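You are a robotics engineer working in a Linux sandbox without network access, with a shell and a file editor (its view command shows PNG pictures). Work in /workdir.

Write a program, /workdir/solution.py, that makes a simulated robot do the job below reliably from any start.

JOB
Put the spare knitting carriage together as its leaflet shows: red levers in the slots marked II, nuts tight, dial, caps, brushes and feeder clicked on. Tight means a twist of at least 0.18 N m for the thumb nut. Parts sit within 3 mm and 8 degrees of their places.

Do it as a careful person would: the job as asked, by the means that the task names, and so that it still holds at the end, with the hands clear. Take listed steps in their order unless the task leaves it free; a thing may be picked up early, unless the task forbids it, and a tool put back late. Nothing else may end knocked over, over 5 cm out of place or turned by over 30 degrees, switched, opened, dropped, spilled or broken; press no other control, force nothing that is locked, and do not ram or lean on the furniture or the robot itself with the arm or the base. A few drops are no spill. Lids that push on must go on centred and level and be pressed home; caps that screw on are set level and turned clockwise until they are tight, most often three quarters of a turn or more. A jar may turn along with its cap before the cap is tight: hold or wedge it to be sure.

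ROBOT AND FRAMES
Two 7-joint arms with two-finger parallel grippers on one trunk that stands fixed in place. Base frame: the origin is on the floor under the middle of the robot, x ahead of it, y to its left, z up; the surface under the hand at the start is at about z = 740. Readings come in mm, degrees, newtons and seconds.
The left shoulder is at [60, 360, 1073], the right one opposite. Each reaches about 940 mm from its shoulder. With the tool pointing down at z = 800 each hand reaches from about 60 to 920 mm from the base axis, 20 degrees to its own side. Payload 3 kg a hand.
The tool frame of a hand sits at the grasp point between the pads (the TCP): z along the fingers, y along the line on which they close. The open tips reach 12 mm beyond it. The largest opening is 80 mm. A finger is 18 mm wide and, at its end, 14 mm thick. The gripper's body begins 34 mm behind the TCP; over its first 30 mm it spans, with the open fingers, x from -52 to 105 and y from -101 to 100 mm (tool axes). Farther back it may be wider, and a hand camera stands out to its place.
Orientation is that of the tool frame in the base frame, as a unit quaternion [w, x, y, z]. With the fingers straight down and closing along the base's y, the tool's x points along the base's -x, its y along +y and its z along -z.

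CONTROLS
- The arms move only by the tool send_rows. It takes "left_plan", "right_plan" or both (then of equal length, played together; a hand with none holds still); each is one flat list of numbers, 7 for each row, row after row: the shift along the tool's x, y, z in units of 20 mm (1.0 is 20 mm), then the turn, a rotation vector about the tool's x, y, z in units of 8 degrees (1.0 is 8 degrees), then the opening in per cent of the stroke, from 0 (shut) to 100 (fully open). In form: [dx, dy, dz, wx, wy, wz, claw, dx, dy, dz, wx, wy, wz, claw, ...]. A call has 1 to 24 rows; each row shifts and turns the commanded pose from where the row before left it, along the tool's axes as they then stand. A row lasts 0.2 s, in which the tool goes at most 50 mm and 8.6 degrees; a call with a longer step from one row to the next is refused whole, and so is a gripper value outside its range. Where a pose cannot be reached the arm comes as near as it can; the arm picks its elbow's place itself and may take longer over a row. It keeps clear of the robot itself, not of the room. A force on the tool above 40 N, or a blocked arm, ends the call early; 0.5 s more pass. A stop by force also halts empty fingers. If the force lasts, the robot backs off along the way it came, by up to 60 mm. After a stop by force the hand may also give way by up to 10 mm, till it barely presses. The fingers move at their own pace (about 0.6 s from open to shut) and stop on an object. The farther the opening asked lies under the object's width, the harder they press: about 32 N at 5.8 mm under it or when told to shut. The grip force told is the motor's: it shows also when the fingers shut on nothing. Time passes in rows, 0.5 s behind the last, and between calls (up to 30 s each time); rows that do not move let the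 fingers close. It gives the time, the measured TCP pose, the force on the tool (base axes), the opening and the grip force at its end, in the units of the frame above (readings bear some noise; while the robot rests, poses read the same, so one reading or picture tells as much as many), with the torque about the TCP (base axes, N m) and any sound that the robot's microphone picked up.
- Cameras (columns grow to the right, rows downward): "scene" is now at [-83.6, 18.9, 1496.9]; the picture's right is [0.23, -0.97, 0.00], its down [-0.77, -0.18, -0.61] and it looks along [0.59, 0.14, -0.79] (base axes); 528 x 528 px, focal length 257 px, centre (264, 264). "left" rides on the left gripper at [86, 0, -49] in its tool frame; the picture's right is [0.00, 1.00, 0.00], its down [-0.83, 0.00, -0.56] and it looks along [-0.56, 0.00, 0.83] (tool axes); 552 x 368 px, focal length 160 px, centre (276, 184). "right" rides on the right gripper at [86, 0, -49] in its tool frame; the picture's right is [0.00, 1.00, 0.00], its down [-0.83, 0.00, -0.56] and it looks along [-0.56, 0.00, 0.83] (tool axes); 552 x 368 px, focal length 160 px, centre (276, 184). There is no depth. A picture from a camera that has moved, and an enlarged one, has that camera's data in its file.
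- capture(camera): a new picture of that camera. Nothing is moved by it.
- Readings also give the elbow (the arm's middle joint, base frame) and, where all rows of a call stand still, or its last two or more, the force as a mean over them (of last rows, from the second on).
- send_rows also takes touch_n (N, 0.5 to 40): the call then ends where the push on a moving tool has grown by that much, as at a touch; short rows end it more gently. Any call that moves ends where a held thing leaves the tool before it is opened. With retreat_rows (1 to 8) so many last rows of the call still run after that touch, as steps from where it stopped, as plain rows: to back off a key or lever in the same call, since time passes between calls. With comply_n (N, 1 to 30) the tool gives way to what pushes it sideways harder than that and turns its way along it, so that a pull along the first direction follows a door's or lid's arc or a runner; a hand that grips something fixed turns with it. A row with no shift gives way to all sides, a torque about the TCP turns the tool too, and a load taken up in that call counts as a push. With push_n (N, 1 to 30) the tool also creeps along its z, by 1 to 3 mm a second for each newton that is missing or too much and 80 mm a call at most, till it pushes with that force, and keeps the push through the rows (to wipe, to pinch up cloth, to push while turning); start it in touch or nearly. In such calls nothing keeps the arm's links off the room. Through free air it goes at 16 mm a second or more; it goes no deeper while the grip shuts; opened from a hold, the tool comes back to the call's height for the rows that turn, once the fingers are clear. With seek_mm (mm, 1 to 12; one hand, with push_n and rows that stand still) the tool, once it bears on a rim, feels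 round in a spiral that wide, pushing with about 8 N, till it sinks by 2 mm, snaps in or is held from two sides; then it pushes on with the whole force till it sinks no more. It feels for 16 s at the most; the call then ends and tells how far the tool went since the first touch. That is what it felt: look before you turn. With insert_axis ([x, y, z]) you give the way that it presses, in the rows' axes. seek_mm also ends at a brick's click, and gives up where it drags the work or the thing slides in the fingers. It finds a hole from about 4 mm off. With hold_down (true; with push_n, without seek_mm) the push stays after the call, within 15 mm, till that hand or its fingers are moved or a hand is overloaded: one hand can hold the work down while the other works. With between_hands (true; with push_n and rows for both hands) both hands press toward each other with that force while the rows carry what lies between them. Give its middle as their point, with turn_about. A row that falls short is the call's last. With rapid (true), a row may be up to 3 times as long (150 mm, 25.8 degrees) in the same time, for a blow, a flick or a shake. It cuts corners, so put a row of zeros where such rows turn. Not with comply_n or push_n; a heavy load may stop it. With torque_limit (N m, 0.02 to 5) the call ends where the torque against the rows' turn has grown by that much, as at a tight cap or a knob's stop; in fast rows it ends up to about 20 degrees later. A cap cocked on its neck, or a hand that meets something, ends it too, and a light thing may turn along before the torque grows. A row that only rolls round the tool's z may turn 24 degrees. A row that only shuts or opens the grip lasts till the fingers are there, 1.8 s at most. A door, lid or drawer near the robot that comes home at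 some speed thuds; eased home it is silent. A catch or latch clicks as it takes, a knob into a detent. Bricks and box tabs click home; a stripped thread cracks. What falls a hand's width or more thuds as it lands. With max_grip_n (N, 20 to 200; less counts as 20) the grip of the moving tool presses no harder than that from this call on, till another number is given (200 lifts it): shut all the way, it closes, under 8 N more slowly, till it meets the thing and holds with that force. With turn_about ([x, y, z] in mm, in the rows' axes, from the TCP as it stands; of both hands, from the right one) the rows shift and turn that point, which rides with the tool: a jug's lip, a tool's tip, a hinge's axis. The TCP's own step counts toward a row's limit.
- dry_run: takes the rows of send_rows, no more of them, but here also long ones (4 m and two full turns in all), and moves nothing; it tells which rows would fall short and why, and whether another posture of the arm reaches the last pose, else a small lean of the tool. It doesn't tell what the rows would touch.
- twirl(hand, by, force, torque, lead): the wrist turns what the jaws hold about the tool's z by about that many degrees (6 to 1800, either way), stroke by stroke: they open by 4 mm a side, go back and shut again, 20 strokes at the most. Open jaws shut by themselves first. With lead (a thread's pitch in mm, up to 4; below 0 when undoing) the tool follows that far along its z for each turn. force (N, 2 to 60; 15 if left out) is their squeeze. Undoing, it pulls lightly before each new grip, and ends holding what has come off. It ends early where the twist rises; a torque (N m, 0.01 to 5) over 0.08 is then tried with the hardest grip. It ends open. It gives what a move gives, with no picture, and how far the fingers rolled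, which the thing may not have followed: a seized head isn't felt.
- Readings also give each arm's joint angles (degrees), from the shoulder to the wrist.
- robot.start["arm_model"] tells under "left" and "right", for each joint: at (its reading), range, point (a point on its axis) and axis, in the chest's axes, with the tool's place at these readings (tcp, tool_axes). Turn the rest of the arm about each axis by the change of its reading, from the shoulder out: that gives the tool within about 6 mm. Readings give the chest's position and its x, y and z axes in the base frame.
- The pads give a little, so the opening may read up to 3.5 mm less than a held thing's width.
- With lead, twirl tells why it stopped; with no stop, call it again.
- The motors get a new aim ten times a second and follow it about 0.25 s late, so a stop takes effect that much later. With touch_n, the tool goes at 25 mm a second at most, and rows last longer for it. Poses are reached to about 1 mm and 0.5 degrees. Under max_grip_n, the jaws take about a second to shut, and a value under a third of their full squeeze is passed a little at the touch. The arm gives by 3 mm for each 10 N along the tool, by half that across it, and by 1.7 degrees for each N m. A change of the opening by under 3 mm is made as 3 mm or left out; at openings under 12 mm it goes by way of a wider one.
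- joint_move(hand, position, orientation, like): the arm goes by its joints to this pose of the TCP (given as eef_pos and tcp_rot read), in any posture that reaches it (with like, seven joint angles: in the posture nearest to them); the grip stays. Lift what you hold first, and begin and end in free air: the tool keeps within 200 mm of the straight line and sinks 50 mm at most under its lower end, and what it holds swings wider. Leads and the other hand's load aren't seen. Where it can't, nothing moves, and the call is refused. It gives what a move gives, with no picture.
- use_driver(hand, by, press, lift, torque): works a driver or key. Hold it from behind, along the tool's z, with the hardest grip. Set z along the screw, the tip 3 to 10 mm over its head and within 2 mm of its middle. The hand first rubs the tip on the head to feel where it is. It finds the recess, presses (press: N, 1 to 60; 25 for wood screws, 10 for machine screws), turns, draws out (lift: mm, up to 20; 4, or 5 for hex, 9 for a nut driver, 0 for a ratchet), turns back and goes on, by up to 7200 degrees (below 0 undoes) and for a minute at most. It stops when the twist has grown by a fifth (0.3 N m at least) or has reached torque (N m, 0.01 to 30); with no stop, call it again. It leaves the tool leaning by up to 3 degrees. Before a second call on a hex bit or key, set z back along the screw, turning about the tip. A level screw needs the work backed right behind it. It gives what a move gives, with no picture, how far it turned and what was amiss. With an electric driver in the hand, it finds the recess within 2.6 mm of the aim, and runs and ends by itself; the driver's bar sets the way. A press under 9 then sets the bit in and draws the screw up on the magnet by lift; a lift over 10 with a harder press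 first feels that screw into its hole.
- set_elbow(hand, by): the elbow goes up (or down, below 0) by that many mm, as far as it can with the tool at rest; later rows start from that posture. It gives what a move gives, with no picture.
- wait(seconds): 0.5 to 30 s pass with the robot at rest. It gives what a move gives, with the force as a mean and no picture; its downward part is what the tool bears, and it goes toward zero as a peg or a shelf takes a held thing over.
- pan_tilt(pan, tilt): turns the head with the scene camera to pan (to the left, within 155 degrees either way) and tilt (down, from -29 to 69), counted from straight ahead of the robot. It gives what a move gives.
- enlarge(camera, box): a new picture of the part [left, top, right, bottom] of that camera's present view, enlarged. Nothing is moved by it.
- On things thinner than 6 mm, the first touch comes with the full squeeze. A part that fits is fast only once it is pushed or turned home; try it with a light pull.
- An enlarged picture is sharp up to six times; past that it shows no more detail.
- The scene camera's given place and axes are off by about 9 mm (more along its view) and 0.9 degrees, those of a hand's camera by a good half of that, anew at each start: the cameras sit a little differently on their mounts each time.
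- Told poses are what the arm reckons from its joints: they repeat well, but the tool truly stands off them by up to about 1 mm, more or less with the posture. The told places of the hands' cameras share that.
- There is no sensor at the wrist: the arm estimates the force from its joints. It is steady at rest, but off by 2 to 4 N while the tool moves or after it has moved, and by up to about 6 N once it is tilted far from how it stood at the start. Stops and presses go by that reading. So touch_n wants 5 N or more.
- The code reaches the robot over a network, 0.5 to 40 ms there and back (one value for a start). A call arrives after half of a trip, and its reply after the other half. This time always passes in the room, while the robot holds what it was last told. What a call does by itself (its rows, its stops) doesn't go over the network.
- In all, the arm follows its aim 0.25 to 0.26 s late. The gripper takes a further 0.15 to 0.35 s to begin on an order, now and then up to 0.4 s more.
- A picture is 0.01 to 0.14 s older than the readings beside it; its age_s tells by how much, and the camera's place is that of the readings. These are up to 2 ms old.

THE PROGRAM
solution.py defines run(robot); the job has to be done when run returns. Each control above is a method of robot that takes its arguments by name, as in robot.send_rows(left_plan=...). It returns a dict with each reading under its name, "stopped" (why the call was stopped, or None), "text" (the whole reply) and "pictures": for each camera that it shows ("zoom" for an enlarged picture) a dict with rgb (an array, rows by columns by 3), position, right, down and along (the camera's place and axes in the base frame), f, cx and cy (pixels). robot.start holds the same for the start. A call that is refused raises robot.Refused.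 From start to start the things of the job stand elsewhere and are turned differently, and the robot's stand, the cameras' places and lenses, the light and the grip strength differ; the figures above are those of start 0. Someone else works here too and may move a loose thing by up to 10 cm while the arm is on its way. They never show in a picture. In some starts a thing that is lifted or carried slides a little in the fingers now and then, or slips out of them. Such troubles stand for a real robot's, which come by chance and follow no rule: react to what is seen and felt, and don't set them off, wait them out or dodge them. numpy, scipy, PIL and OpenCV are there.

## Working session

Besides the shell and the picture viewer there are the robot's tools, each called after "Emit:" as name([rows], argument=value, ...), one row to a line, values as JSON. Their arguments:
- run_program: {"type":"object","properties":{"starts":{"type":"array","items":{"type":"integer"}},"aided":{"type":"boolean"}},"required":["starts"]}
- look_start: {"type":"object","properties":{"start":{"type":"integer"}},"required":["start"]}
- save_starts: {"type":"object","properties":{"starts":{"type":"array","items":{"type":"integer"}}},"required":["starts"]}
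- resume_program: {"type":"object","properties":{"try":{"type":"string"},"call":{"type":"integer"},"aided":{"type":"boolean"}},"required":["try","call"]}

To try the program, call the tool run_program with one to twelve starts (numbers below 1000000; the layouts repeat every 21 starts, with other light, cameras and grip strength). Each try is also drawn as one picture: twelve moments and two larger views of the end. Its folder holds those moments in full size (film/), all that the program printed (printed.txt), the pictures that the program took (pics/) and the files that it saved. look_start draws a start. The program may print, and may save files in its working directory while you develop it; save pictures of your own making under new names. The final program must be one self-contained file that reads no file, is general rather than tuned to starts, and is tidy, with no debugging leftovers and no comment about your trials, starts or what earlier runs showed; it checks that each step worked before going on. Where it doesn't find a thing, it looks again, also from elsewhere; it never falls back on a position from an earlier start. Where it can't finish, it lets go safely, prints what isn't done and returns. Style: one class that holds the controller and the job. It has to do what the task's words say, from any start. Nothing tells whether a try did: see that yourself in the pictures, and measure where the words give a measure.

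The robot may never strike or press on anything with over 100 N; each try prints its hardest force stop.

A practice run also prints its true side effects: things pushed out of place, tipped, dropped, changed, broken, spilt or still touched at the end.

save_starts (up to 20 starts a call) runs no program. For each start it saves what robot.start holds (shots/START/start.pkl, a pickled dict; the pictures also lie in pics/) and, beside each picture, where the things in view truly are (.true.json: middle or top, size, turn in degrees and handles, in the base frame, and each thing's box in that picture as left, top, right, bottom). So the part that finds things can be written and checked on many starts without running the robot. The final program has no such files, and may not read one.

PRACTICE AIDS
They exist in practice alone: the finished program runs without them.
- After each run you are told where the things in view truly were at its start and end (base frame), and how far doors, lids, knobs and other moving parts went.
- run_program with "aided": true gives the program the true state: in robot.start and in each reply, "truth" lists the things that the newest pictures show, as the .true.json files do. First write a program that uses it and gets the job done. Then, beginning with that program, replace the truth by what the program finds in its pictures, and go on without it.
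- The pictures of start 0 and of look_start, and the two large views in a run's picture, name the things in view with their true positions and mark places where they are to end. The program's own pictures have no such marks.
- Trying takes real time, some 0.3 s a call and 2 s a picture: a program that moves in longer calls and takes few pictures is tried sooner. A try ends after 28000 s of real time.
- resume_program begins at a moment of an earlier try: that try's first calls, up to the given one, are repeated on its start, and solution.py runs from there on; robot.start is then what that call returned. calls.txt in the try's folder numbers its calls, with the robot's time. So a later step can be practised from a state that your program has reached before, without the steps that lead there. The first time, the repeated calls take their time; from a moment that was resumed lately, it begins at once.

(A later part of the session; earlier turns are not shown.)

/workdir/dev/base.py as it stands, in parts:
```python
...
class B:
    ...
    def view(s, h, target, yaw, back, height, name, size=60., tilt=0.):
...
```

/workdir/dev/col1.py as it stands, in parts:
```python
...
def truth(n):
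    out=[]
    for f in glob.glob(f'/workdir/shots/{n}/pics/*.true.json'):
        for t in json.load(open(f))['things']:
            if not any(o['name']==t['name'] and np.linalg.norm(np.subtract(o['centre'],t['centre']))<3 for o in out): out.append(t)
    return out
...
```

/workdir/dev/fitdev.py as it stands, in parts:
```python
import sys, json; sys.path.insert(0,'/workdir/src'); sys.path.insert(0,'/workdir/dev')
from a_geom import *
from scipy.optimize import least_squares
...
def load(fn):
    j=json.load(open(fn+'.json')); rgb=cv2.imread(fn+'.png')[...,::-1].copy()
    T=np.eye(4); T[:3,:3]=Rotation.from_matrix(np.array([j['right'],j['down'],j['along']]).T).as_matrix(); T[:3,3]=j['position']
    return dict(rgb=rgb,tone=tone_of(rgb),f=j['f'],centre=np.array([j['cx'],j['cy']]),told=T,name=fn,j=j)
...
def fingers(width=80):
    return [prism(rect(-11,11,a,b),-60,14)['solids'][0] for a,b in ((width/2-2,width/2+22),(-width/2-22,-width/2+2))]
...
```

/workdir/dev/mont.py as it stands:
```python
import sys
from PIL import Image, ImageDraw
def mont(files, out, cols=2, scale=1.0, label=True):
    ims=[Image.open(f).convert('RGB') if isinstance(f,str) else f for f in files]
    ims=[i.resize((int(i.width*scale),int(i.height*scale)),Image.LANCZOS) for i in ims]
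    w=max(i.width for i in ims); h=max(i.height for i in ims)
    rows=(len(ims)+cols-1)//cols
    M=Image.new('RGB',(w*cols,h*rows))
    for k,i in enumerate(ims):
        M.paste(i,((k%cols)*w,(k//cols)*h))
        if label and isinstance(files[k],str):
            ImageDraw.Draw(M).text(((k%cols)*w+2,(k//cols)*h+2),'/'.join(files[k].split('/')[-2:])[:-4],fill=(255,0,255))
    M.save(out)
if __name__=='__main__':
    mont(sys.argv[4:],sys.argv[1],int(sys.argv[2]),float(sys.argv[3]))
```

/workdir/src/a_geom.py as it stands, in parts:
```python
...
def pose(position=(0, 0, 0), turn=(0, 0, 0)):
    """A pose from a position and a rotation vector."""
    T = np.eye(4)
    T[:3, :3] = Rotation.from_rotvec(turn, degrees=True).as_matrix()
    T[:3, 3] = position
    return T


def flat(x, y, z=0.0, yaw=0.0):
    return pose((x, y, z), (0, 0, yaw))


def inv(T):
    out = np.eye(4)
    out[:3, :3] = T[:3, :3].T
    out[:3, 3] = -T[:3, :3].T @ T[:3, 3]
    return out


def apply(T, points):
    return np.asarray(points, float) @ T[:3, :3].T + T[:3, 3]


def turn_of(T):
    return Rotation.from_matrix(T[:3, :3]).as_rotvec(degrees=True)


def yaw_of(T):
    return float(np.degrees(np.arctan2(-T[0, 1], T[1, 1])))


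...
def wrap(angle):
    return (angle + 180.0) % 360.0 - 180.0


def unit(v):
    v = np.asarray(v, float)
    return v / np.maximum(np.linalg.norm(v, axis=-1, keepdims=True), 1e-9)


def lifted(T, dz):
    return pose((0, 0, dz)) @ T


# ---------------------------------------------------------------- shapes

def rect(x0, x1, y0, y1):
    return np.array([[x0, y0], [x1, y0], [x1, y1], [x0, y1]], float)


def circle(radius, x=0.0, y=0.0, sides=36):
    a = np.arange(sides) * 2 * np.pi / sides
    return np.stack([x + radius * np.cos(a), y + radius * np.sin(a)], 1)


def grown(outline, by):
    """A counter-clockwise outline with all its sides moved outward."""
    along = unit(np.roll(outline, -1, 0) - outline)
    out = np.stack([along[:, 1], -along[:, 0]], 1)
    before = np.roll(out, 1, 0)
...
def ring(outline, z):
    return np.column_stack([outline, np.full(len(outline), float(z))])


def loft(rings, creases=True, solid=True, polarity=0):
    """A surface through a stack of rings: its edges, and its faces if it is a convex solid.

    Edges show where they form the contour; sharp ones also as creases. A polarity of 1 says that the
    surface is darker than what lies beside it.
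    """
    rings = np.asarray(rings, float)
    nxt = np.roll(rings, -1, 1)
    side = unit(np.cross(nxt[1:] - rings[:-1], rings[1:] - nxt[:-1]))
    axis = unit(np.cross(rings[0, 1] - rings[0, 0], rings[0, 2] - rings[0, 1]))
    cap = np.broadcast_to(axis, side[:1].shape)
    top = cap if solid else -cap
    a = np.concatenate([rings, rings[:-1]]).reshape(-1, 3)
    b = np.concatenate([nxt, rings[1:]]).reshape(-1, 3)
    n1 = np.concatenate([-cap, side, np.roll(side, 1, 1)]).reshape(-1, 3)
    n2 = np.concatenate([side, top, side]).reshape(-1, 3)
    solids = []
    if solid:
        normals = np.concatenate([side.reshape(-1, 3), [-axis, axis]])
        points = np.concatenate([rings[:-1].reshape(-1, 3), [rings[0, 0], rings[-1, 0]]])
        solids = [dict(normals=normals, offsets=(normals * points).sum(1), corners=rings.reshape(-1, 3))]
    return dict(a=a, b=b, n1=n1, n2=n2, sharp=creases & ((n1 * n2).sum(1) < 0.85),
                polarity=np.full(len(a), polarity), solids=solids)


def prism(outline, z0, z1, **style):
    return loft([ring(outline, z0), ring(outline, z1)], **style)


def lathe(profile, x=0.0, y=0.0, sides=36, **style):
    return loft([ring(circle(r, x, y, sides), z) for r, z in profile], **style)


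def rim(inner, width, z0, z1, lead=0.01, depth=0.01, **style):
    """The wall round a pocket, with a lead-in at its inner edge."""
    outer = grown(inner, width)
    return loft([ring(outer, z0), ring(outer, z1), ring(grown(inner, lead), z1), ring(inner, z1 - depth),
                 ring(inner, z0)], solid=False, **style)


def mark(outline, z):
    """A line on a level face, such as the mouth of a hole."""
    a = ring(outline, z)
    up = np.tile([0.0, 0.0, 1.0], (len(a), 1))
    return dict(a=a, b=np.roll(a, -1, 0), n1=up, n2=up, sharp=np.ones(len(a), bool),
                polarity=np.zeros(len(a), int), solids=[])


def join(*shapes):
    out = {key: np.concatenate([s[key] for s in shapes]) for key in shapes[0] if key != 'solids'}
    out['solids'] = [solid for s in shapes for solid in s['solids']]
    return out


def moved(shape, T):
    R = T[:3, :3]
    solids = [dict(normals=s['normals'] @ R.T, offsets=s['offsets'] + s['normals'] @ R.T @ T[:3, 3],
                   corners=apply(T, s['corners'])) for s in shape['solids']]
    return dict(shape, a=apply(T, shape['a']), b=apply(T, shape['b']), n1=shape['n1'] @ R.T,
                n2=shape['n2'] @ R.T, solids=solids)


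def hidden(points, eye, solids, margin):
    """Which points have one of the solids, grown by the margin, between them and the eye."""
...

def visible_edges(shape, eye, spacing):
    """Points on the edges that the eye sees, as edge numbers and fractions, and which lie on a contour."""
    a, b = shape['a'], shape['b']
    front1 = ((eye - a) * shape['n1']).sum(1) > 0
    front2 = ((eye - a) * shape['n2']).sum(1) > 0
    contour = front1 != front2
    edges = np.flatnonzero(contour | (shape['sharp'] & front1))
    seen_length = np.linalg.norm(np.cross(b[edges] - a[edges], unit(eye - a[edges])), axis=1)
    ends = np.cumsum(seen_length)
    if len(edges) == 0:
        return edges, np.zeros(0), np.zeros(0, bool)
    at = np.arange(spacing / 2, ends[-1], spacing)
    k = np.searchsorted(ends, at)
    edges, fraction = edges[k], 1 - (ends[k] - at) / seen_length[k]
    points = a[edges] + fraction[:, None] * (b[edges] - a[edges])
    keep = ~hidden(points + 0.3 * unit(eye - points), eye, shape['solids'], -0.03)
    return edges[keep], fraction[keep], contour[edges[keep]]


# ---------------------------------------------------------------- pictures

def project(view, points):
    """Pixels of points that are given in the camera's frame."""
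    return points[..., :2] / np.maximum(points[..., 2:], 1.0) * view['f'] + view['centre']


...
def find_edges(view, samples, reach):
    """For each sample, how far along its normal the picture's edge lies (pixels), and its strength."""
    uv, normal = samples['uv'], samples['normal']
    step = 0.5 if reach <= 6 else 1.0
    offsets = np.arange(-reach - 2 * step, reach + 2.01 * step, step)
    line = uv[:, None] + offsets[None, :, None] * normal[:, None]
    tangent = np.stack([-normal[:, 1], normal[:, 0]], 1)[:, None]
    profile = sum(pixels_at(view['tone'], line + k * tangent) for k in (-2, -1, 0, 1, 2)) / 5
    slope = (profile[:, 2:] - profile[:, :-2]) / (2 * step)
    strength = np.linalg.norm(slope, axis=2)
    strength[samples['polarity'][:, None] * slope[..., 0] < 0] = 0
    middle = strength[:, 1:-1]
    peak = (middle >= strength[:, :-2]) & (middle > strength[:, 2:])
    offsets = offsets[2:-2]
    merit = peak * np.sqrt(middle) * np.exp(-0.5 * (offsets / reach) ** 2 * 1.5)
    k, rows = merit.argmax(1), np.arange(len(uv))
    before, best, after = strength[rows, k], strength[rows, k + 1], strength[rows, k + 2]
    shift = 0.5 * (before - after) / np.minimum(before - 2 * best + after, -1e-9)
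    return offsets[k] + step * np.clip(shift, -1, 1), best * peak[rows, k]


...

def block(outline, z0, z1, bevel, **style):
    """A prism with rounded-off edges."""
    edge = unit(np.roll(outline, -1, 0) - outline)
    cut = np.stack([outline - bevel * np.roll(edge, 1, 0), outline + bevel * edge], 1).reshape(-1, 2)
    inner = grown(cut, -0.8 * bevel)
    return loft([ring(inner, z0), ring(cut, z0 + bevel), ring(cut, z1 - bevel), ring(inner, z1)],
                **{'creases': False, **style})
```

```bash
cd /workdir && python3 - <<'EOF'
s=open('src/a_geom.py').read()
i=s.index('# ---------------------------------------------------------------- pictures')
blk=s[s.index('def block('):]
head=s[:i]
head=head.replace("def lathe(", blk.rstrip()+"\n\n\ndef lathe(")
open('dev/old_geom.py','w').write(s)
open('src/a_geom.py','w').write(head.rstrip()+'\n')
EOF
sed -i 's/from a_geom import/from old_geom import/' dev/fitdev.py
cat > src/b_vision.py <<'EOF'


# ---------------------------------------------------------------- pictures

# Brightness and two colour differences, in which shadows change little.
TONE = np.array([[0.333, 0.333, 0.333], [1.2, -1.2, 0.0], [0.6, 0.6, -1.2]], np.float32)
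DIRECTIONS = 12


class View(dict):
    pass


def make_view(rgb, f, centre, told, hand, screens=()):
    """A picture with its lens, the camera's told pose, and the solids (camera frame) that block its view."""
    smooth = cv2.GaussianBlur(np.asarray(rgb, np.float32), (0, 0), 0.8)
    return dict(rgb=smooth, f=f, centre=np.array(centre, float), told=told, hand=hand, screens=list(screens))


def project(view, points):
    """Pixels of points that are given in the camera's frame."""
    return points[..., :2] / np.maximum(points[..., 2:], 1.0) * view['f'] + view['centre']


def pixels_at(image, uv):
    uv = (uv - 0.5).astype(np.float32)
    return cv2.remap(image, uv[..., 0], uv[..., 1], cv2.INTER_LINEAR, borderMode=cv2.BORDER_REPLICATE)


def in_picture(view, uv, border=3):
    height, width = view['rgb'].shape[:2]
    return (uv > border).all(-1) & (uv < [width - border, height - border]).all(-1)


def edge_samples(view, shape, T, count):
    """About count points on the edges that a shape at T (camera frame) shows, with their image normals."""
    eye = inv(T)[:3, 3]
    edges, fraction, contour = visible_edges(shape, eye, count)
    along = shape['b'][edges] - shape['a'][edges]
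    points = shape['a'][edges] + fraction[:, None] * along
    seen = apply(T, points)
    uv = project(view, seen)
    tangent = unit(project(view, apply(T, points + 0.05 * unit(along))) - uv)
    normal = np.stack([tangent[:, 1], -tangent[:, 0]], 1)
    outward = project(view, apply(T, points + 0.05 * (shape['n1'][edges] + shape['n2'][edges]))) - uv
    normal *= np.where((outward * normal).sum(1) < 0, -1, 1)[:, None]
    shown = (seen[:, 2] > 15) & in_picture(view, uv) & ~hidden(seen, np.zeros(3), view['screens'], 0.6)
    return dict(points=points, uv=uv, normal=normal, contour=contour, shown=shown,
                polarity=shape['polarity'][edges] * contour, scale=view['f'] / np.maximum(seen[:, 2], 15))


def match_edges(view, shape, T, reach, count):
    """The shape's edge points, each with the picture's edge that lies within reach (mm) along its normal."""
    samples = edge_samples(view, shape, T, count)
    match = {key: value[samples['shown']] for key, value in samples.items()}
    if len(match['uv']) == 0:
        return dict(match, found=match['uv'], strength=match['scale'])
    uv, normal = match['uv'], match['normal']
    reach = max(2.0, reach * np.median(match['scale']))
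    step = 0.5 if reach <= 6 else 1.0
    offsets = step * np.arange(-np.ceil(reach / step) - 2, np.ceil(reach / step) + 3)
    line = uv[:, None] + offsets[None, :, None] * normal[:, None]
    tangent = np.stack([-normal[:, 1], normal[:, 0]], 1)[:, None]
    profile = sum(pixels_at(view['rgb'], line + k * tangent) for k in (-2, -1, 0, 1, 2)) / 5
    profile = (profile / (profile.mean(1, keepdims=True) + 40)) @ TONE.T
    slope = (profile[:, 2:] - profile[:, :-2]) / (2 * step)
    strength = np.linalg.norm(slope, axis=2)
    strength[match['polarity'][:, None] * slope[..., 0] < 0] = 0
    middle, offsets = strength[:, 1:-1], offsets[2:-2]
    peak = (middle >= strength[:, :-2]) & (middle > strength[:, 2:])
    k = (peak * np.sqrt(middle) * np.exp(-0.75 * (offsets / reach) ** 2)).argmax(1)
    rows = np.arange(len(uv))
    before, best, after = strength[rows, k], strength[rows, k + 1], strength[rows, k + 2]
    shift = np.clip(0.5 * (before - after) / np.minimum(before - 2 * best + after, -1e-9), -1, 1)
    return dict(match, found=uv + (offsets[k] + step * shift)[:, None] * normal, strength=best * peak[rows, k])


def fit_edges(views, shape, poses_of, sigma, reaches, count=250, first=None):
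    """Moves a shape's edges onto those of the pictures.

    poses_of(x) gives the shape's pose in each camera's frame, and x is expected within sigma of zero. The first
    edges may be sought from other poses. Returns x and, for each picture, the share of the edge points that it
    confirms.
    """
    sigma = np.append(sigma, 0.08)      # the last unknown is how much all contours seem grown
    x = np.zeros(len(sigma))

    def misses(x):
        return np.concatenate([((m['found'] - project(v, apply(T, m['points']))) * m['normal']).sum(1) / m['scale']
                               - x[-1] * m['contour'] for v, T, m in zip(views, poses_of(x[:-1]), matches)])

    for reach in reaches:
        matches = [match_edges(v, shape, T, reach, count) for v, T in zip(views, first or poses_of(x[:-1]))]
        strength = np.concatenate([m['strength'] for m in matches])
        noise = np.hypot(0.12, 0.4 / np.concatenate([m['scale'] for m in matches]))
        trust = np.clip(strength / 0.04, 0, 1) * (strength > 0.008) * 40 / count / noise ** 2
        miss = misses(x)
        slope = np.stack([(miss - misses(x + 0.01 * e)) / 0.01 for e in np.eye(len(x))], 1)
        step = np.zeros(len(x))
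        for widen in (100 if first else 3, 2, 1.5, 1, 1, 1, 1):
            weight = trust / (1 + ((miss - slope @ step) / (widen * np.maximum(noise, reach / 5))) ** 2)
            step = np.linalg.solve(slope.T @ (weight[:, None] * slope) + np.diag(sigma ** -2),
                                   slope.T @ (weight * miss) - x / sigma ** 2)
        x, first = x + step, None
    confirmed = (abs(miss - slope @ step) < 2.2 * noise) & (strength > 0.012)
    ends = np.cumsum([len(m['scale']) for m in matches])[:-1]
    return x[:-1], [part.sum() / max(len(part), 0.15 * count) for part in np.split(confirmed, ends)]


def edge_maps(view, spread):
    """For each direction, how clearly the picture has such an edge within spread pixels."""
    key = ('edges', spread)
    if key not in view:
        tone = np.log(view['rgb'] + 40) @ TONE.T
        gx, gy = (cv2.Sobel(tone, cv2.CV_32F, *order, scale=0.125) for order in ((1, 0), (0, 1)))
        straight, oblique = (gx * gx - gy * gy).sum(2), 2 * (gx * gy).sum(2)
        strength = np.clip(np.hypot(straight, oblique) ** 0.5 / 0.03 - 0.25, 0, 1)
        angle = 0.5 * np.arctan2(oblique, straight)
        disc = cv2.getStructuringElement(cv2.MORPH_ELLIPSE, (2 * spread + 1, 2 * spread + 1))
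        maps = [strength * np.cos(angle - k * np.pi / DIRECTIONS) ** 20 for k in range(DIRECTIONS)]
        view[key] = np.stack([cv2.blur(cv2.dilate(m.astype(np.float32), disc), (spread + 1 | 1,) * 2) for m in maps])
    return view[key]


def score_shifts(view, camera, shape, T, shifts, step, count=90):
    """How well the picture shows the edges of a shape at T, moved by each of the shifts (step mm apart)."""
    local = inv(camera) @ T
    samples = edge_samples(view, shape, local, count)
    spread = int(np.clip(round(0.5 * step * view['f'] / np.linalg.norm(local[:3, 3]) - 1), 0, 12))
    maps = edge_maps(view, spread)
    normal = samples['normal']
    direction = np.round(np.arctan2(normal[:, 1], normal[:, 0]) * DIRECTIONS / np.pi).astype(int) % DIRECTIONS
    seen = apply(local, samples['points']).astype(np.float32) + (shifts @ camera[:3, :3]).astype(np.float32)[:, None]
    uv = project(view, seen)
    inside = in_picture(view, uv)
    uv = (uv * inside[..., None]).astype(int)
    return np.where(inside, maps[direction, uv[..., 1], uv[..., 0]], 0.3).mean(1)


def grid_within(radius, step):
    """Level shifts on a grid, up to a radius."""
    line = step * np.arange(-(radius // step), radius // step + 1)
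    shifts = np.stack(np.meshgrid(line, line, [0.0]), -1).reshape(-1, 3)
    return shifts[np.linalg.norm(shifts, axis=1) <= radius]


def search_edges(view, camera, shape, T, radius, step, turns):
    """The best score and pose of a shape, among level shifts up to a radius and turns about the vertical."""
    shifts, best = grid_within(radius, step), (-1.0, T)
    for turn in turns:
        turned = nudged(T, (0, 0, 0, 0, 0, turn))
        scores = score_shifts(view, camera, shape, turned, shifts, step)
        if scores.max() > best[0]:
            best = scores.max(), pose(shifts[scores.argmax()]) @ turned
    return best
EOF
python3 - <<'EOF'
s=open('/workdir/src/b_vision.py').read()
s=s.replace("class View(dict):\n    pass\n\n\n","")
open('/workdir/src/b_vision.py','w').write(s)
s=open('/workdir/src/a_geom.py').read()
s=s.replace('''def visible_edges(shape, eye, spacing):
    """Points on the edges that the eye sees, as edge numbers and fractions, and which lie on a contour."""''','''def visible_edges(shape, eye, count):
    """Up to count points on the edges that the eye sees, as edge numbers and fractions, and which are contour."""''')
s=s.replace('''    if len(edges) == 0:
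        return edges, np.zeros(0), np.zeros(0, bool)
    at = np.arange(spacing / 2, ends[-1], spacing)
''','''    at = (np.arange(count) + 0.5) * ends[-1] / count
''')
s=s.replace('''def lifted(T, dz):
    return pose((0, 0, dz)) @ T
''','''def lifted(T, dz):
    return pose((0, 0, dz)) @ T


def nudged(T, change):
    """T shifted by the first three numbers and turned about its origin by the last three, in its parent's axes."""
    out = pose(turn=change[3:6]) @ T
    out[:3, 3] = T[:3, 3] + change[:3]
    return out


def between(A, B, share):
    step = inv(A) @ B
    return A @ pose(share * step[:3, 3], share * turn_of(step))


def distance(A, B):
    return float(np.linalg.norm(A[:3, 3] - B[:3, 3]))
''')
open('/workdir/src/a_geom.py','w').write(s)
EOF
python3 dev/mont.py /tmp/m.png 3 0.9 runs/006_start0/{gz0,gz1,gz2,f10,f33,f65}.png
```

```text
(no output)
```

View /tmp/m.png

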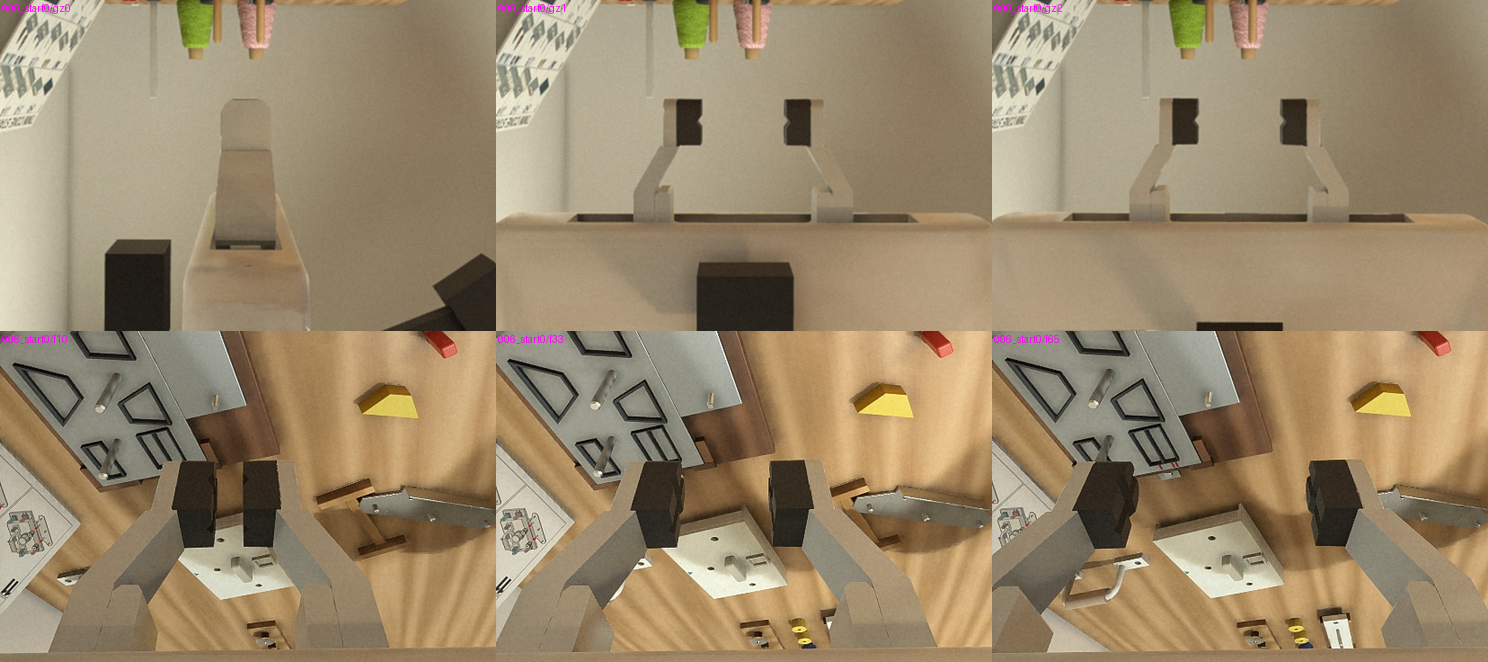

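```bash
cd /workdir && cat > src/c_things.py <<'EOF'


# ---------------------------------------------------------------- the kit (each part: origin on its underside)

def trapezoid(x0, half0, x1, half1, y=0.0):
    return np.array([[x0, y - half0], [x1, y - half1], [x1, y + half1], [x0, y + half0]], float)


def turned_part(radius, z0, z1, chamfer, x=0.0, y=0.0, **style):
    return lathe([(radius, z0), (radius, z1 - chamfer), (radius - chamfer, z1)], x, y, creases=False, **style)


def base_shape():
    """The carriage's base plate: origin at the foot of the centre post, x to the rear, y to the left."""
    def pocket(inner, wall):
        return rim(inner, wall, 0, 3.9, 1.1, 1.3, creases=False, polarity=1)

    shapes = [mark(rect(-36, 84, -125.7, 125.7), 0), mark(rect(-94, -36, -60, 60), -1), turned_part(4, 0, 41, 1),
              pocket(trapezoid(40.4, 10.3, 67.7, 29.2), 2.95)]
    for side in (1, -1):
        ends = sorted((65.4 * side, 110.6 * side))
        shapes += [pocket(trapezoid(-20.55, 19.9, 8.65, 9.45, 36 * side), 2.95), pocket(rect(-15.1, -2.9, *ends), 2),
                   pocket(rect(-0.1, 12.1, *ends), 2), pocket(rect(52.4, 67.6, *ends), 2.9),
                   turned_part(4, 0, 41, 1, 36, 68 * side), turned_part(3, 0, 14.5, 1, -71, 43 * side)]
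    return join(*shapes)


def lever_shape(width):
    half = width / 2
    return join(block(rect(-half, half, -22, 22), 0, 5.6, 0.6), block(rect(-half, half, 9, 21), 5.6, 32, 1.2))


def cover_shape():
    return join(prism(rect(-36, 84, -90, 90), 20.5, 23.3), prism(rect(-36, -33, -90, 90), 0, 20.5),
                prism(rect(81, 84, -90, 90), 0, 20.5), block(rect(30, 44, -24, 24), 23.3, 38, 2),
                rim(rect(59.4, 78.6, -9.6, 9.6), 2.5, 23.3, 27), mark(trapezoid(-34, 3.9, -27.3, 0.1), 23.3),
                *[mark(circle(4.7, x, y), 23.3) for x, y in ((0, 0), (36, 68), (36, -68))])


def handle_shape():
    shapes = [moved(lathe([(8.8, -31), (8.8, 31)], sides=24, creases=False), pose((0, 0, 43.6), (-90, 0, 0)))]
    for side in (1, -1):
        shapes += [prism(rect(-12, 12, *sorted((34 * side, 80 * side))), 0, 7.3), mark(circle(4.8, 0, 68 * side), 7.3),
                   lathe([(5.2, 7.3), (5.2, 32)], 0, 42 * side, creases=False)]
    return join(*shapes)


def sinker_shape():
    half = np.array([[6, 60], [-15.3, 101.2], [-32, 98.8], [-40.8, 88]])
    plain = dict(creases=False)
    return join(prism(np.concatenate([half, half[::-1] * [1, -1]]), 0, 2, **plain),
                prism(rect(1, 15, -60, 60), 0, 2, **plain), prism(rect(13, 15, -60, 60), 2, 14, **plain),
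                *[mark(circle(3.7, 0, y), 2) for y in (43, -43)],
                *[turned_part(2.9, 2, 12.5, 0.8, x, y) for x, y in ((-24, 81), (-26, 0), (-24, -81))])


def grip(x, y, tips, yaw, width):
    """A way to hold a part: where, how high the fingertips stay, the hand's yaw, and the width between the pads."""
    return [dict(at=(x, y, tips), yaw=yaw + turn, width=width) for turn in (0, 180)]


def kind(shape, colour, grips, spin=360):
    """A kind of part. It looks the same when turned by spin degrees."""
    return dict(shape=shape, colour=colour, grips=grips, spin=spin)


ROUND = 15
KINDS = {
    'stitch cam': kind(block(trapezoid(-14, 19, 14, 9), 0, 15, 0.65), 'orange', grip(0, 0, 6, 90, 28)),
    'raising cam': kind(block(trapezoid(-13, 28, 13, 10), 0, 15, 0.5), 'yellow', grip(0, 0, 6, 90, 26)),
    'hold lever': kind(lever_shape(11), 'red', grip(0, 15, 17, 0, 12) + grip(0, 15, 17, 90, 11)),
    'slip lever': kind(lever_shape(14), 'teal', grip(0, 15, 17, 0, 12) + grip(0, 15, 17, 90, 14)),
    'cover': kind(cover_shape(), 'pale', grip(37, 0, 25, 0, 48) + grip(37, 0, 28.5, 90, 14)),
    'tripper': kind(join(block(rect(-9, 9, -9, 9), 0, 18, 0.6),
                         prism(trapezoid(9, 4.8, 25, 1.5), 9.1, 14.9, creases=False)), 'blue', grip(0, 0, 6, 0, 18)),
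    'ring': kind(join(turned_part(26, 0, 8, 0.9), mark(circle(4.5), 8)), 'teal', grip(0, 0, 1.8, 0, 52)[:1], ROUND),
    'dial': kind(turned_part(22, 0, 17, 1.3), 'pale', grip(0, 0, 3, 0, 44)[:1], ROUND),
    'handle': kind(handle_shape(), 'pale', grip(0, 0, 34.6, 90, 17.6)[:1], 180),
    'cap': kind(turned_part(9, 0, 16, 1.35, polarity=1), 'black', grip(0, 0, 3, 0, 18)[:1], ROUND),
    'sinker plate': kind(sinker_shape(), 'pale', [dict(at=(-26, 0, 3.2), yaw=yaw, width=5.8) for yaw in (0, 180)]),
    'nut': kind(join(lathe([(8.05, 0), (8.05, 6.85)], creases=False), turned_part(13, 6.85, 20, 1),
                     mark(circle(3.3), 20)), 'pale', grip(0, 0, 13.5, 0, 26)[:1], ROUND),
    'feeder': kind(join(turned_part(10, 0, 18, 1.15), lathe([(4.46, 18), (8.1, 27)]), mark(circle(2.8), 27)),
                   'green', grip(0, 0, 4, 0, 20)[:1], ROUND),
    'brush': kind(join(lathe([(16, 1.3), (16, 4)], creases=False), turned_part(8, 4, 19, 1.25)), 'pale',
                  grip(0, 0, 6, 0, 16)[:1], ROUND),
}
BASE = base_shape()
BASE_HEIGHT = 21.5


def step(name, on, x, y, z, yaw, entry, how='lay'):
    """A step of the leaflet: the part, its place on the base or on an earlier part, and the way from first touch."""
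    return dict(kind=name, on=on, place=flat(x, y, z, yaw), entry=entry, how=how)


STEPS = [
    step('stitch cam', 'base', -6, 36, 0, 0, 4), step('stitch cam', 'base', -6, -36, 0, 0, 4),
    step('raising cam', 'base', 54, 0, 0, 180, 4),
    step('hold lever', 'base', -9, 88, 0, 0, 4), step('hold lever', 'base', -9, -88, 0, 180, 4),
    step('slip lever', 'base', 60, 88, 0, 0, 4), step('slip lever', 'base', 60, -88, 0, 180, 4),
    step('cover', 'base', 0, 0, 0, 0, 21),
    step('tripper', 'cover', 69, 0, 23.3, 0, 4), step('ring', 'base', 0, 0, 23.3, 0, 18),
    step('dial', 'base', 0, 0, 31.3, 0, 10, 'click'),
    step('handle', 'base', 36, 0, 23.3, 0, 18),
    step('cap', 'base', 36, 68, 30.6, 0, 11, 'click'), step('cap', 'base', 36, -68, 30.6, 0, 11, 'click'),
    step('sinker plate', 'base', -71, 0, -1, 0, 16),
    step('nut', 'base', -71, 43, 1, 0, 14, 'screw'), step('nut', 'base', -71, -43, 1, 0, 14, 'screw'),
    step('feeder', 'sinker plate', -26, 0, 2, 0, 11, 'click'),
    step('brush', 'sinker plate', -24, 81, 2, 0, 11, 'click'), step('brush', 'sinker plate', -24, -81, 2, 0, 11, 'click'),
]


# ---------------------------------------------------------------- the robot's hands

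HANDS = ('left', 'right')
DOWN = np.diag([-1.0, 1.0, -1.0, 1.0])


def hand_pose(position, yaw, pitch=0.0):
    """Fingers down; at yaw 0 they close along y and the camera is on the near side. Pitch raises the camera."""
    return pose(position, (0, 0, yaw)) @ pose(turn=(0, pitch, 0)) @ DOWN


def hand_pieces(opening):
    """The gripper in its tool frame, as stacks of (outline, z); the camera's own housing comes last."""
    pieces = []
    for side in (1, -1):
        def section(half_x, inner, outer, z):
            return rect(-half_x, half_x, *sorted((side * (opening / 2 + inner), side * (opening / 2 + outer)))), z
        pieces += [[section(9, 0, 15, -6.5), section(9, 0, 15, 12)],
                   [section(10.5, 7, 26, -22), section(9, 9, 16, -6.5)],
                   [section(11, 7, 26, -35), section(10.5, 7, 26, -22)]]
    return pieces + [[(rect(-24, 24, -101, 101), -55), (rect(-15, 15, -101, 101), -34.5)],
                     [(rect(-31, 31, -101, 101), -115), (rect(-24, 24, -101, 101), -55)],
                     [(rect(-54, -24, -17, 17), -88), (rect(-54, -24, -17, 17), -48)],
                     [(circle(95, sides=12), -200), (circle(95, sides=12), -118)],
                     [(rect(24, 112, -17, 17), -115), (rect(72, 112, -17, 17), -48)]]


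@functools.cache
def hand_shape(opening):
    """What of the gripper can hide things from its camera."""
    return join(*[loft([ring(*level) for level in piece]) for piece in hand_pieces(opening)[:7]])


@functools.cache
def hand_cloud(opening):
    """Points all over the gripper, closest on the fingers."""
    points = []
    for (top, z0), (bottom, z1) in hand_pieces(opening):
        gap = 3.0 if z1 > -30 else 7.0 if z1 > -100 else 20.0
        low = ring(bottom, z1)
        outlines = [ring(top, z0) * t + low * (1 - t) for t in np.linspace(0, 1, int((z1 - z0) / gap) + 2)]
        outlines += [low.mean(0) * t + low * (1 - t) for t in np.linspace(0, 1, int(np.ptp(bottom, 0).min() / gap) + 2)]
        for outline in outlines:
            for a, b in zip(outline, np.roll(outline, -1, 0)):
                points.append(np.linspace(a, b, int(np.linalg.norm(b - a) / gap) + 1, endpoint=False))
    return np.concatenate(points)


def shoulder(hand):
    return np.array([60.0, 360.0 if hand == 'left' else -360.0, 1073.0])


def spare_reach(hand, T):
    """By how many mm the arm could still stretch with its tool at T."""
    way = T[:3, 3] - shoulder(hand)
    along = way @ T[:3, 2]
    return 719.4 - np.hypot(along - 207, np.sqrt(max(way @ way - along ** 2, 0)) - 88)


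def wrist_roll(hand, T):
    """The hand's roll, counted from the middle of the wrist's range, and its lean as a level rotation vector."""
    x, y, z, w = Rotation.from_matrix((T @ DOWN)[:3, :3]).as_quat()
    yaw = np.degrees(2 * np.arctan2(z, w))
    return wrap(yaw - middle_yaw(hand, T[:3, 3])), turn_of(T @ DOWN @ flat(0, 0, 0, -yaw))


def middle_yaw(hand, position):
    way = position - shoulder(hand)
    return np.degrees(np.arctan2(way[1], way[0])) + (-45 if hand == 'left' else 45)
EOF
sed -i '1s/^/import functools\n\n/' src/a_geom.py; head -8 src/a_geom.py
```

```text
import functools

import cv2
import numpy as np
from scipy.spatial.transform import Rotation


# ---------------------------------------------------------------- poses (4 x 4 matrices, mm and degrees)
```

```bash
cd /workdir && python3 - <<'EOF'
s=open('src/b_vision.py').read()
i=s.index('def score_shifts')
s=s[:i]+'''def colour_mask(view, colour):
    """Which pixels have this colour, judged against the table's wood as that camera sees it."""
    if 'colours' not in view:
        log = np.log(view['rgb'] + 8) - view['wood']
        tint = np.stack([log[..., 0] - log[..., 1], log[..., 1] - log[..., 2], 0.25 * log.mean(2)], -1)
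        view['colours'] = np.argmin([((tint - np.float32(c)) ** 2).sum(2) for _, c in COLOURS], 0)
    return np.isin(view['colours'], [k for k, (name, _) in enumerate(COLOURS) if name == colour]).astype(np.float32)


def wood_of(pictures):
    """The table's colour (logarithmic) in pictures that show mostly table."""
    log = np.log(np.concatenate([np.reshape(p, (-1, 3))[::7] for p in pictures]) + 8.0)
    return np.median(log[(log[:, 0] - log[:, 2] > 0.42) & (log[:, 0] - log[:, 1] < 0.6)], 0).astype(np.float32)


def score_shifts(view, camera, shape, T, shifts, step, mask):
    """How well the picture shows a shape at T, moved by each of the shifts (step mm apart).

    Edges count, and so does a contour with the mask's colour inside and not outside.
    """
    local = inv(camera) @ T
    samples = edge_samples(view, shape, local, 80)
    scale = view['f'] / np.linalg.norm(local[:3, 3])
    maps = edge_maps(view, int(np.clip(round(0.5 * step * scale - 0.7), 0, 12)))
    normal, contour = samples['normal'], samples['contour']
    direction = np.round(np.arctan2(normal[:, 1], normal[:, 0]) * DIRECTIONS / np.pi).astype(int) % DIRECTIONS
    uv = project(view, apply(local, samples['points']) + (shifts @ camera[:3, :3])[:, None])

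    def look_up(image, uv, *layer):
        inside = in_picture(view, uv)
        u, v = np.moveaxis((uv * inside[..., None]).astype(int), -1, 0)
        return np.where(inside, image[(*layer, v, u)], 0.25).mean(1)

    if mask is None:
        return look_up(maps, uv, direction)
    across = normal[contour] * (0.5 * step * scale + 1.5)
    tinted = look_up(mask, uv[:, contour] - across) - look_up(mask, uv[:, contour] + across)
    return 0.6 * look_up(maps, uv, direction) + 0.4 * tinted


def grid_within(radius, step):
    """Level shifts on a grid, up to a radius."""
    line = step * np.arange(-(radius // step), radius // step + 1)
    shifts = np.stack(np.meshgrid(line, line, [0.0]), -1).reshape(-1, 3)
    return shifts[np.linalg.norm(shifts, axis=1) <= radius]


def search_shape(view, camera, shape, colour, places, step, attitudes, most=1):
    """The likeliest poses of a shape, as (score, pose), among the places (step mm apart) and attitudes."""
    mask = colour_mask(view, colour) if colour else None
    size = np.ptp(shape['a'], axis=0).max()
    seen = apply(inv(camera), places + (0, 0, apply(attitudes[0], shape['a'])[:, 2].mean()))
    uv = project(view, seen)
    keep = in_picture(view, uv) & (seen[:, 2] > 15)
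    if colour and keep.any():
        window = int(size * view['f'] / np.median(seen[keep, 2])) | 1
        keep[keep] = cv2.blur(mask, (window, window))[tuple(uv[keep].astype(int).T[::-1])] > 0.05
    places = places[keep]
    scores, chosen = np.zeros(len(places)), np.zeros(len(places), int)
    cells = np.floor(places[:, :2] / (0.3 * (camera[2, 3] - places[:, 2:]))) @ (1, 1000)
    for cell in np.unique(cells):
        group = np.flatnonzero(cells == cell)
        middle = places[group].mean(0)
        table = np.array([score_shifts(view, camera, shape, pose(middle) @ attitude, places[group] - middle, step, mask)
                          for attitude in attitudes])
        scores[group], chosen[group] = table.max(0), table.argmax(0)
    best = []
    while len(best) < most and len(scores) and scores.max() > 0.2:
        k = scores.argmax()
        best.append((scores[k], pose(places[k]) @ attitudes[chosen[k]]))
        scores[np.linalg.norm(places - places[k], axis=1) < 0.4 * size] = 0
    return best


def seen_from_above(views, area, height):
    """Pictures taken from one place, joined into that of a camera looking straight down with a pixel to the mm."""
    told = views[0]['told']
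    above = np.array([[0, 1, 0], [1, 0, 0], [0, 0, -1.0]])
    turn = np.eye(4)
    turn[:3, :3] = told[:3, :3].T @ above
    (x0, x1), (y0, y1) = area
    f, centre = told[2, 3] - height, (told[1, 3] - y0, told[0, 3] - x0)
    u, v = np.meshgrid(np.arange(y1 - y0) + 0.5 - centre[0], np.arange(x1 - x0) + 0.5 - centre[1])
    rays = apply(turn, np.stack([u, v, np.full(u.shape, f)], -1))
    rgb = np.zeros(u.shape + (3,), np.float32) + np.exp(views[0]['wood']) - 8
    for view in sorted(views, key=lambda view: view['f']):
        uv = project(view, rays)
        inside = in_picture(view, uv, 1)
        rgb[inside] = pixels_at(view['rgb'], uv)[inside]
    return dict(views[0], rgb=rgb, f=f, centre=np.array(centre), turn=turn, screens=[])
'''
s=s.replace('''def make_view(rgb, f, centre, told, hand, screens=()):
    """A picture with its lens, the camera's told pose, and the solids (camera frame) that block its view."""
    smooth = cv2.GaussianBlur(np.asarray(rgb, np.float32), (0, 0), 0.8)
    return dict(rgb=smooth, f=f, centre=np.array(centre, float), told=told, hand=hand, screens=list(screens))
''','''def make_view(picture, hand, wood=None):
    """A hand camera's picture with its lens and told pose; screens are solids (camera frame) that block its view."""
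    told = pose(picture['position'])
    told[:3, :3] = Rotation.from_matrix(np.column_stack([picture[k] for k in ('right', 'down', 'along')])).as_matrix()
    return dict(rgb=cv2.GaussianBlur(np.asarray(picture['rgb'], np.float32), (0, 0), 0.8), f=picture['f'],
                centre=np.array([picture['cx'], picture['cy']], float), told=told, turn=np.eye(4), hand=hand,
                wood=wood, screens=[])
''')
s=s.replace("DIRECTIONS = 12\n","""DIRECTIONS = 12
# Colours against the wood's: red over green, green over blue, and a quarter of the brightness (all logarithmic).
COLOURS = [('wood', (-0.02, -0.03, 0.03)), ('wood', (0.04, 0.03, -0.2)), ('pale', (-0.22, -0.28, 0.1)),
           ('pale', (-0.22, -0.28, -0.08)), ('black', (-0.12, -0.22, -0.3)), ('red', (0.68, -0.13, -0.15)),
           ('orange', (0.36, 0.42, -0.08)), ('yellow', (-0.03, 0.68, -0.03)), ('teal', (-0.88, -0.39, -0.1)),
           ('blue', (-0.54, -0.78, -0.08)), ('green', (-0.7, 0.2, -0.12))]
""")
open('src/b_vision.py','w').write(s)
s=open('src/c_things.py').read()
s=s.replace("BASE_HEIGHT = 21.5\n","BASE_HEIGHT = 21.5\nLEAFLET = moved(prism(rect(0, 296, -214, 214), -1, 0, creases=False), pose(turn=(0, -62, 0)))\n")
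s=s.replace("    return dict(shape=shape, colour=colour, grips=grips, spin=spin)","    return dict(shape=shape, colour=colour, grips=grips, spin=spin, size=np.ptp(shape['a'], axis=0).max())")
open('src/c_things.py','w').write(s)
EOF
cat > dev/lib.py <<'EOF'
import sys, json, glob, time, types, pickle
import numpy as np, cv2
np.set_printoptions(precision=2, suppress=True, linewidth=170)
for _f in sorted(glob.glob('/workdir/src/[a-y]_*.py')): exec(compile(open(_f).read(), _f, 'exec'))
def pic(fn):
    j=json.load(open(fn+'.json')); j['rgb']=cv2.imread(fn+'.png')[...,::-1].copy(); return j
def truth(n):
    out=[]
    for f in glob.glob(f'/workdir/shots/{n}/pics/*.true.json'):
        for t in json.load(open(f))['things']:
            if not any(o['name']==t['name'] and np.linalg.norm(np.subtract(o['centre'],t['centre']))<3 for o in out): out.append(t)
    return out
def draw(im,view,shape,T,col=None,count=200,z=1):
    s=edge_samples(view,shape,T,count)
    for (u,v),sh in zip(s['uv'],s['shown']):
        if sh: cv2.circle(im,(int((u*z-.5)*8),int((v*z-.5)*8)),5,col or (0,255,0),-1,cv2.LINE_AA,3)
    return im
def img(view,z=1): return cv2.resize(np.clip(view['rgb'],0,255).astype(np.uint8),None,fx=z,fy=z)
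def label(im,t,p=(3,12),col=(255,0,255)): cv2.putText(im,t,(int(p[0]),int(p[1])),0,.42,col,1,cv2.LINE_AA); return im
def sheet(ims,cols,fn='/tmp/m.png',scale=1):
    h=max(i.shape[0] for i in ims); w=max(i.shape[1] for i in ims); M=np.zeros((h*((len(ims)+cols-1)//cols),w*cols,3),np.uint8)
    for k,i in enumerate(ims): M[k//cols*h:k//cols*h+i.shape[0],k%cols*w:k%cols*w+i.shape[1]]=i
    if scale!=1: M=cv2.resize(M,None,fx=scale,fy=scale,interpolation=cv2.INTER_AREA)
    cv2.imwrite(fn,M[...,::-1])
EOF
cat > dev/sv1.py <<'EOF'
from lib import *
def views(n):
    out=[]
    for hand,ks,y in (('left',range(4),400),('right',range(4,8),-230)):
        P=[pic(f'/workdir/sv/{n}/s{k}') for k in ks]; w=wood_of([p['rgb'] for p in P])
        out.append(seen_from_above([make_view(p,hand,w) for p in P],((240,1040),(y-420,y+420)),740))
    return out
def turns(a): return [flat(0,0,0,y) for y in a]
if __name__=='__main__':
  ims=[]
  for n in map(int,sys.argv[1:]):
    V=views(n); t0=time.time(); best=[]
    for v in V:
        cam=v['told']@v['turn']
        best+=[(s,T,v) for s,T in search_shape(v,cam,BASE,None,grid_within(330,4)+(650,150,761.5),4,turns(range(-12,13,3)))]
    s,B,v=max(best,key=lambda b:b[0]); cam=v['told']@v['turn']
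    x,q=fit_edges([v],BASE,lambda x:[inv(cam)@nudged(B,x)],[4,4,2,.5,.5,3],(4,2,1.5)); B=nudged(B,x)
    L=[]
    for v in V:
        cam=v['told']@v['turn']
        L+=[(s,T,v) for s,T in search_shape(v,cam,LEAFLET,'pale',grid_within(110,4)+apply(B,(170,0,-21.5)),4,turns(np.arange(-12,13,1.5)))]
    sl,TL,vl=max(L,key=lambda b:b[0])
    print(n,'base',[round(b[0],2) for b in best],B[:3,3],round(yaw_of(B),1),np.round(q,2),'leaf',[round(b[0],2) for b in L],(inv(B)@TL)[:3,3],round(yaw_of(TL),1),round(time.time()-t0,1))
    for v in V:
        im=img(v); cam=v['told']@v['turn']; draw(im,v,BASE,inv(cam)@B,count=600); draw(im,v,LEAFLET,inv(cam)@TL,(255,0,255),600); ims.append(im)
        if len(sys.argv)<4:
          colour_mask(v,'pale'); ims.append(np.array([(120,80,40),(80,50,20),(255,255,255),(170,170,170),(0,0,0),(255,0,0),(255,128,0),(255,255,0),(0,200,200),(0,0,255),(0,255,0)],np.uint8)[v['colours']])
  sheet(ims[:8],4,scale=.48)
EOF
cd dev && python3 sv1.py 4 9
```

```text
4 base [np.float64(0.85), np.float64(0.61)] [644.39 146.17 764.33] -0.1 [0.92] leaf [np.float64(0.42), np.float64(0.27)] [162.01  -4.02 -21.51] -0.0 5.7
9 base [np.float64(0.85), np.float64(0.28)] [640.49 247.61 762.37] 0.3 [0.94] leaf [np.float64(0.5)] [149.93 -15.91 -21.67] -0.0 5.9
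```

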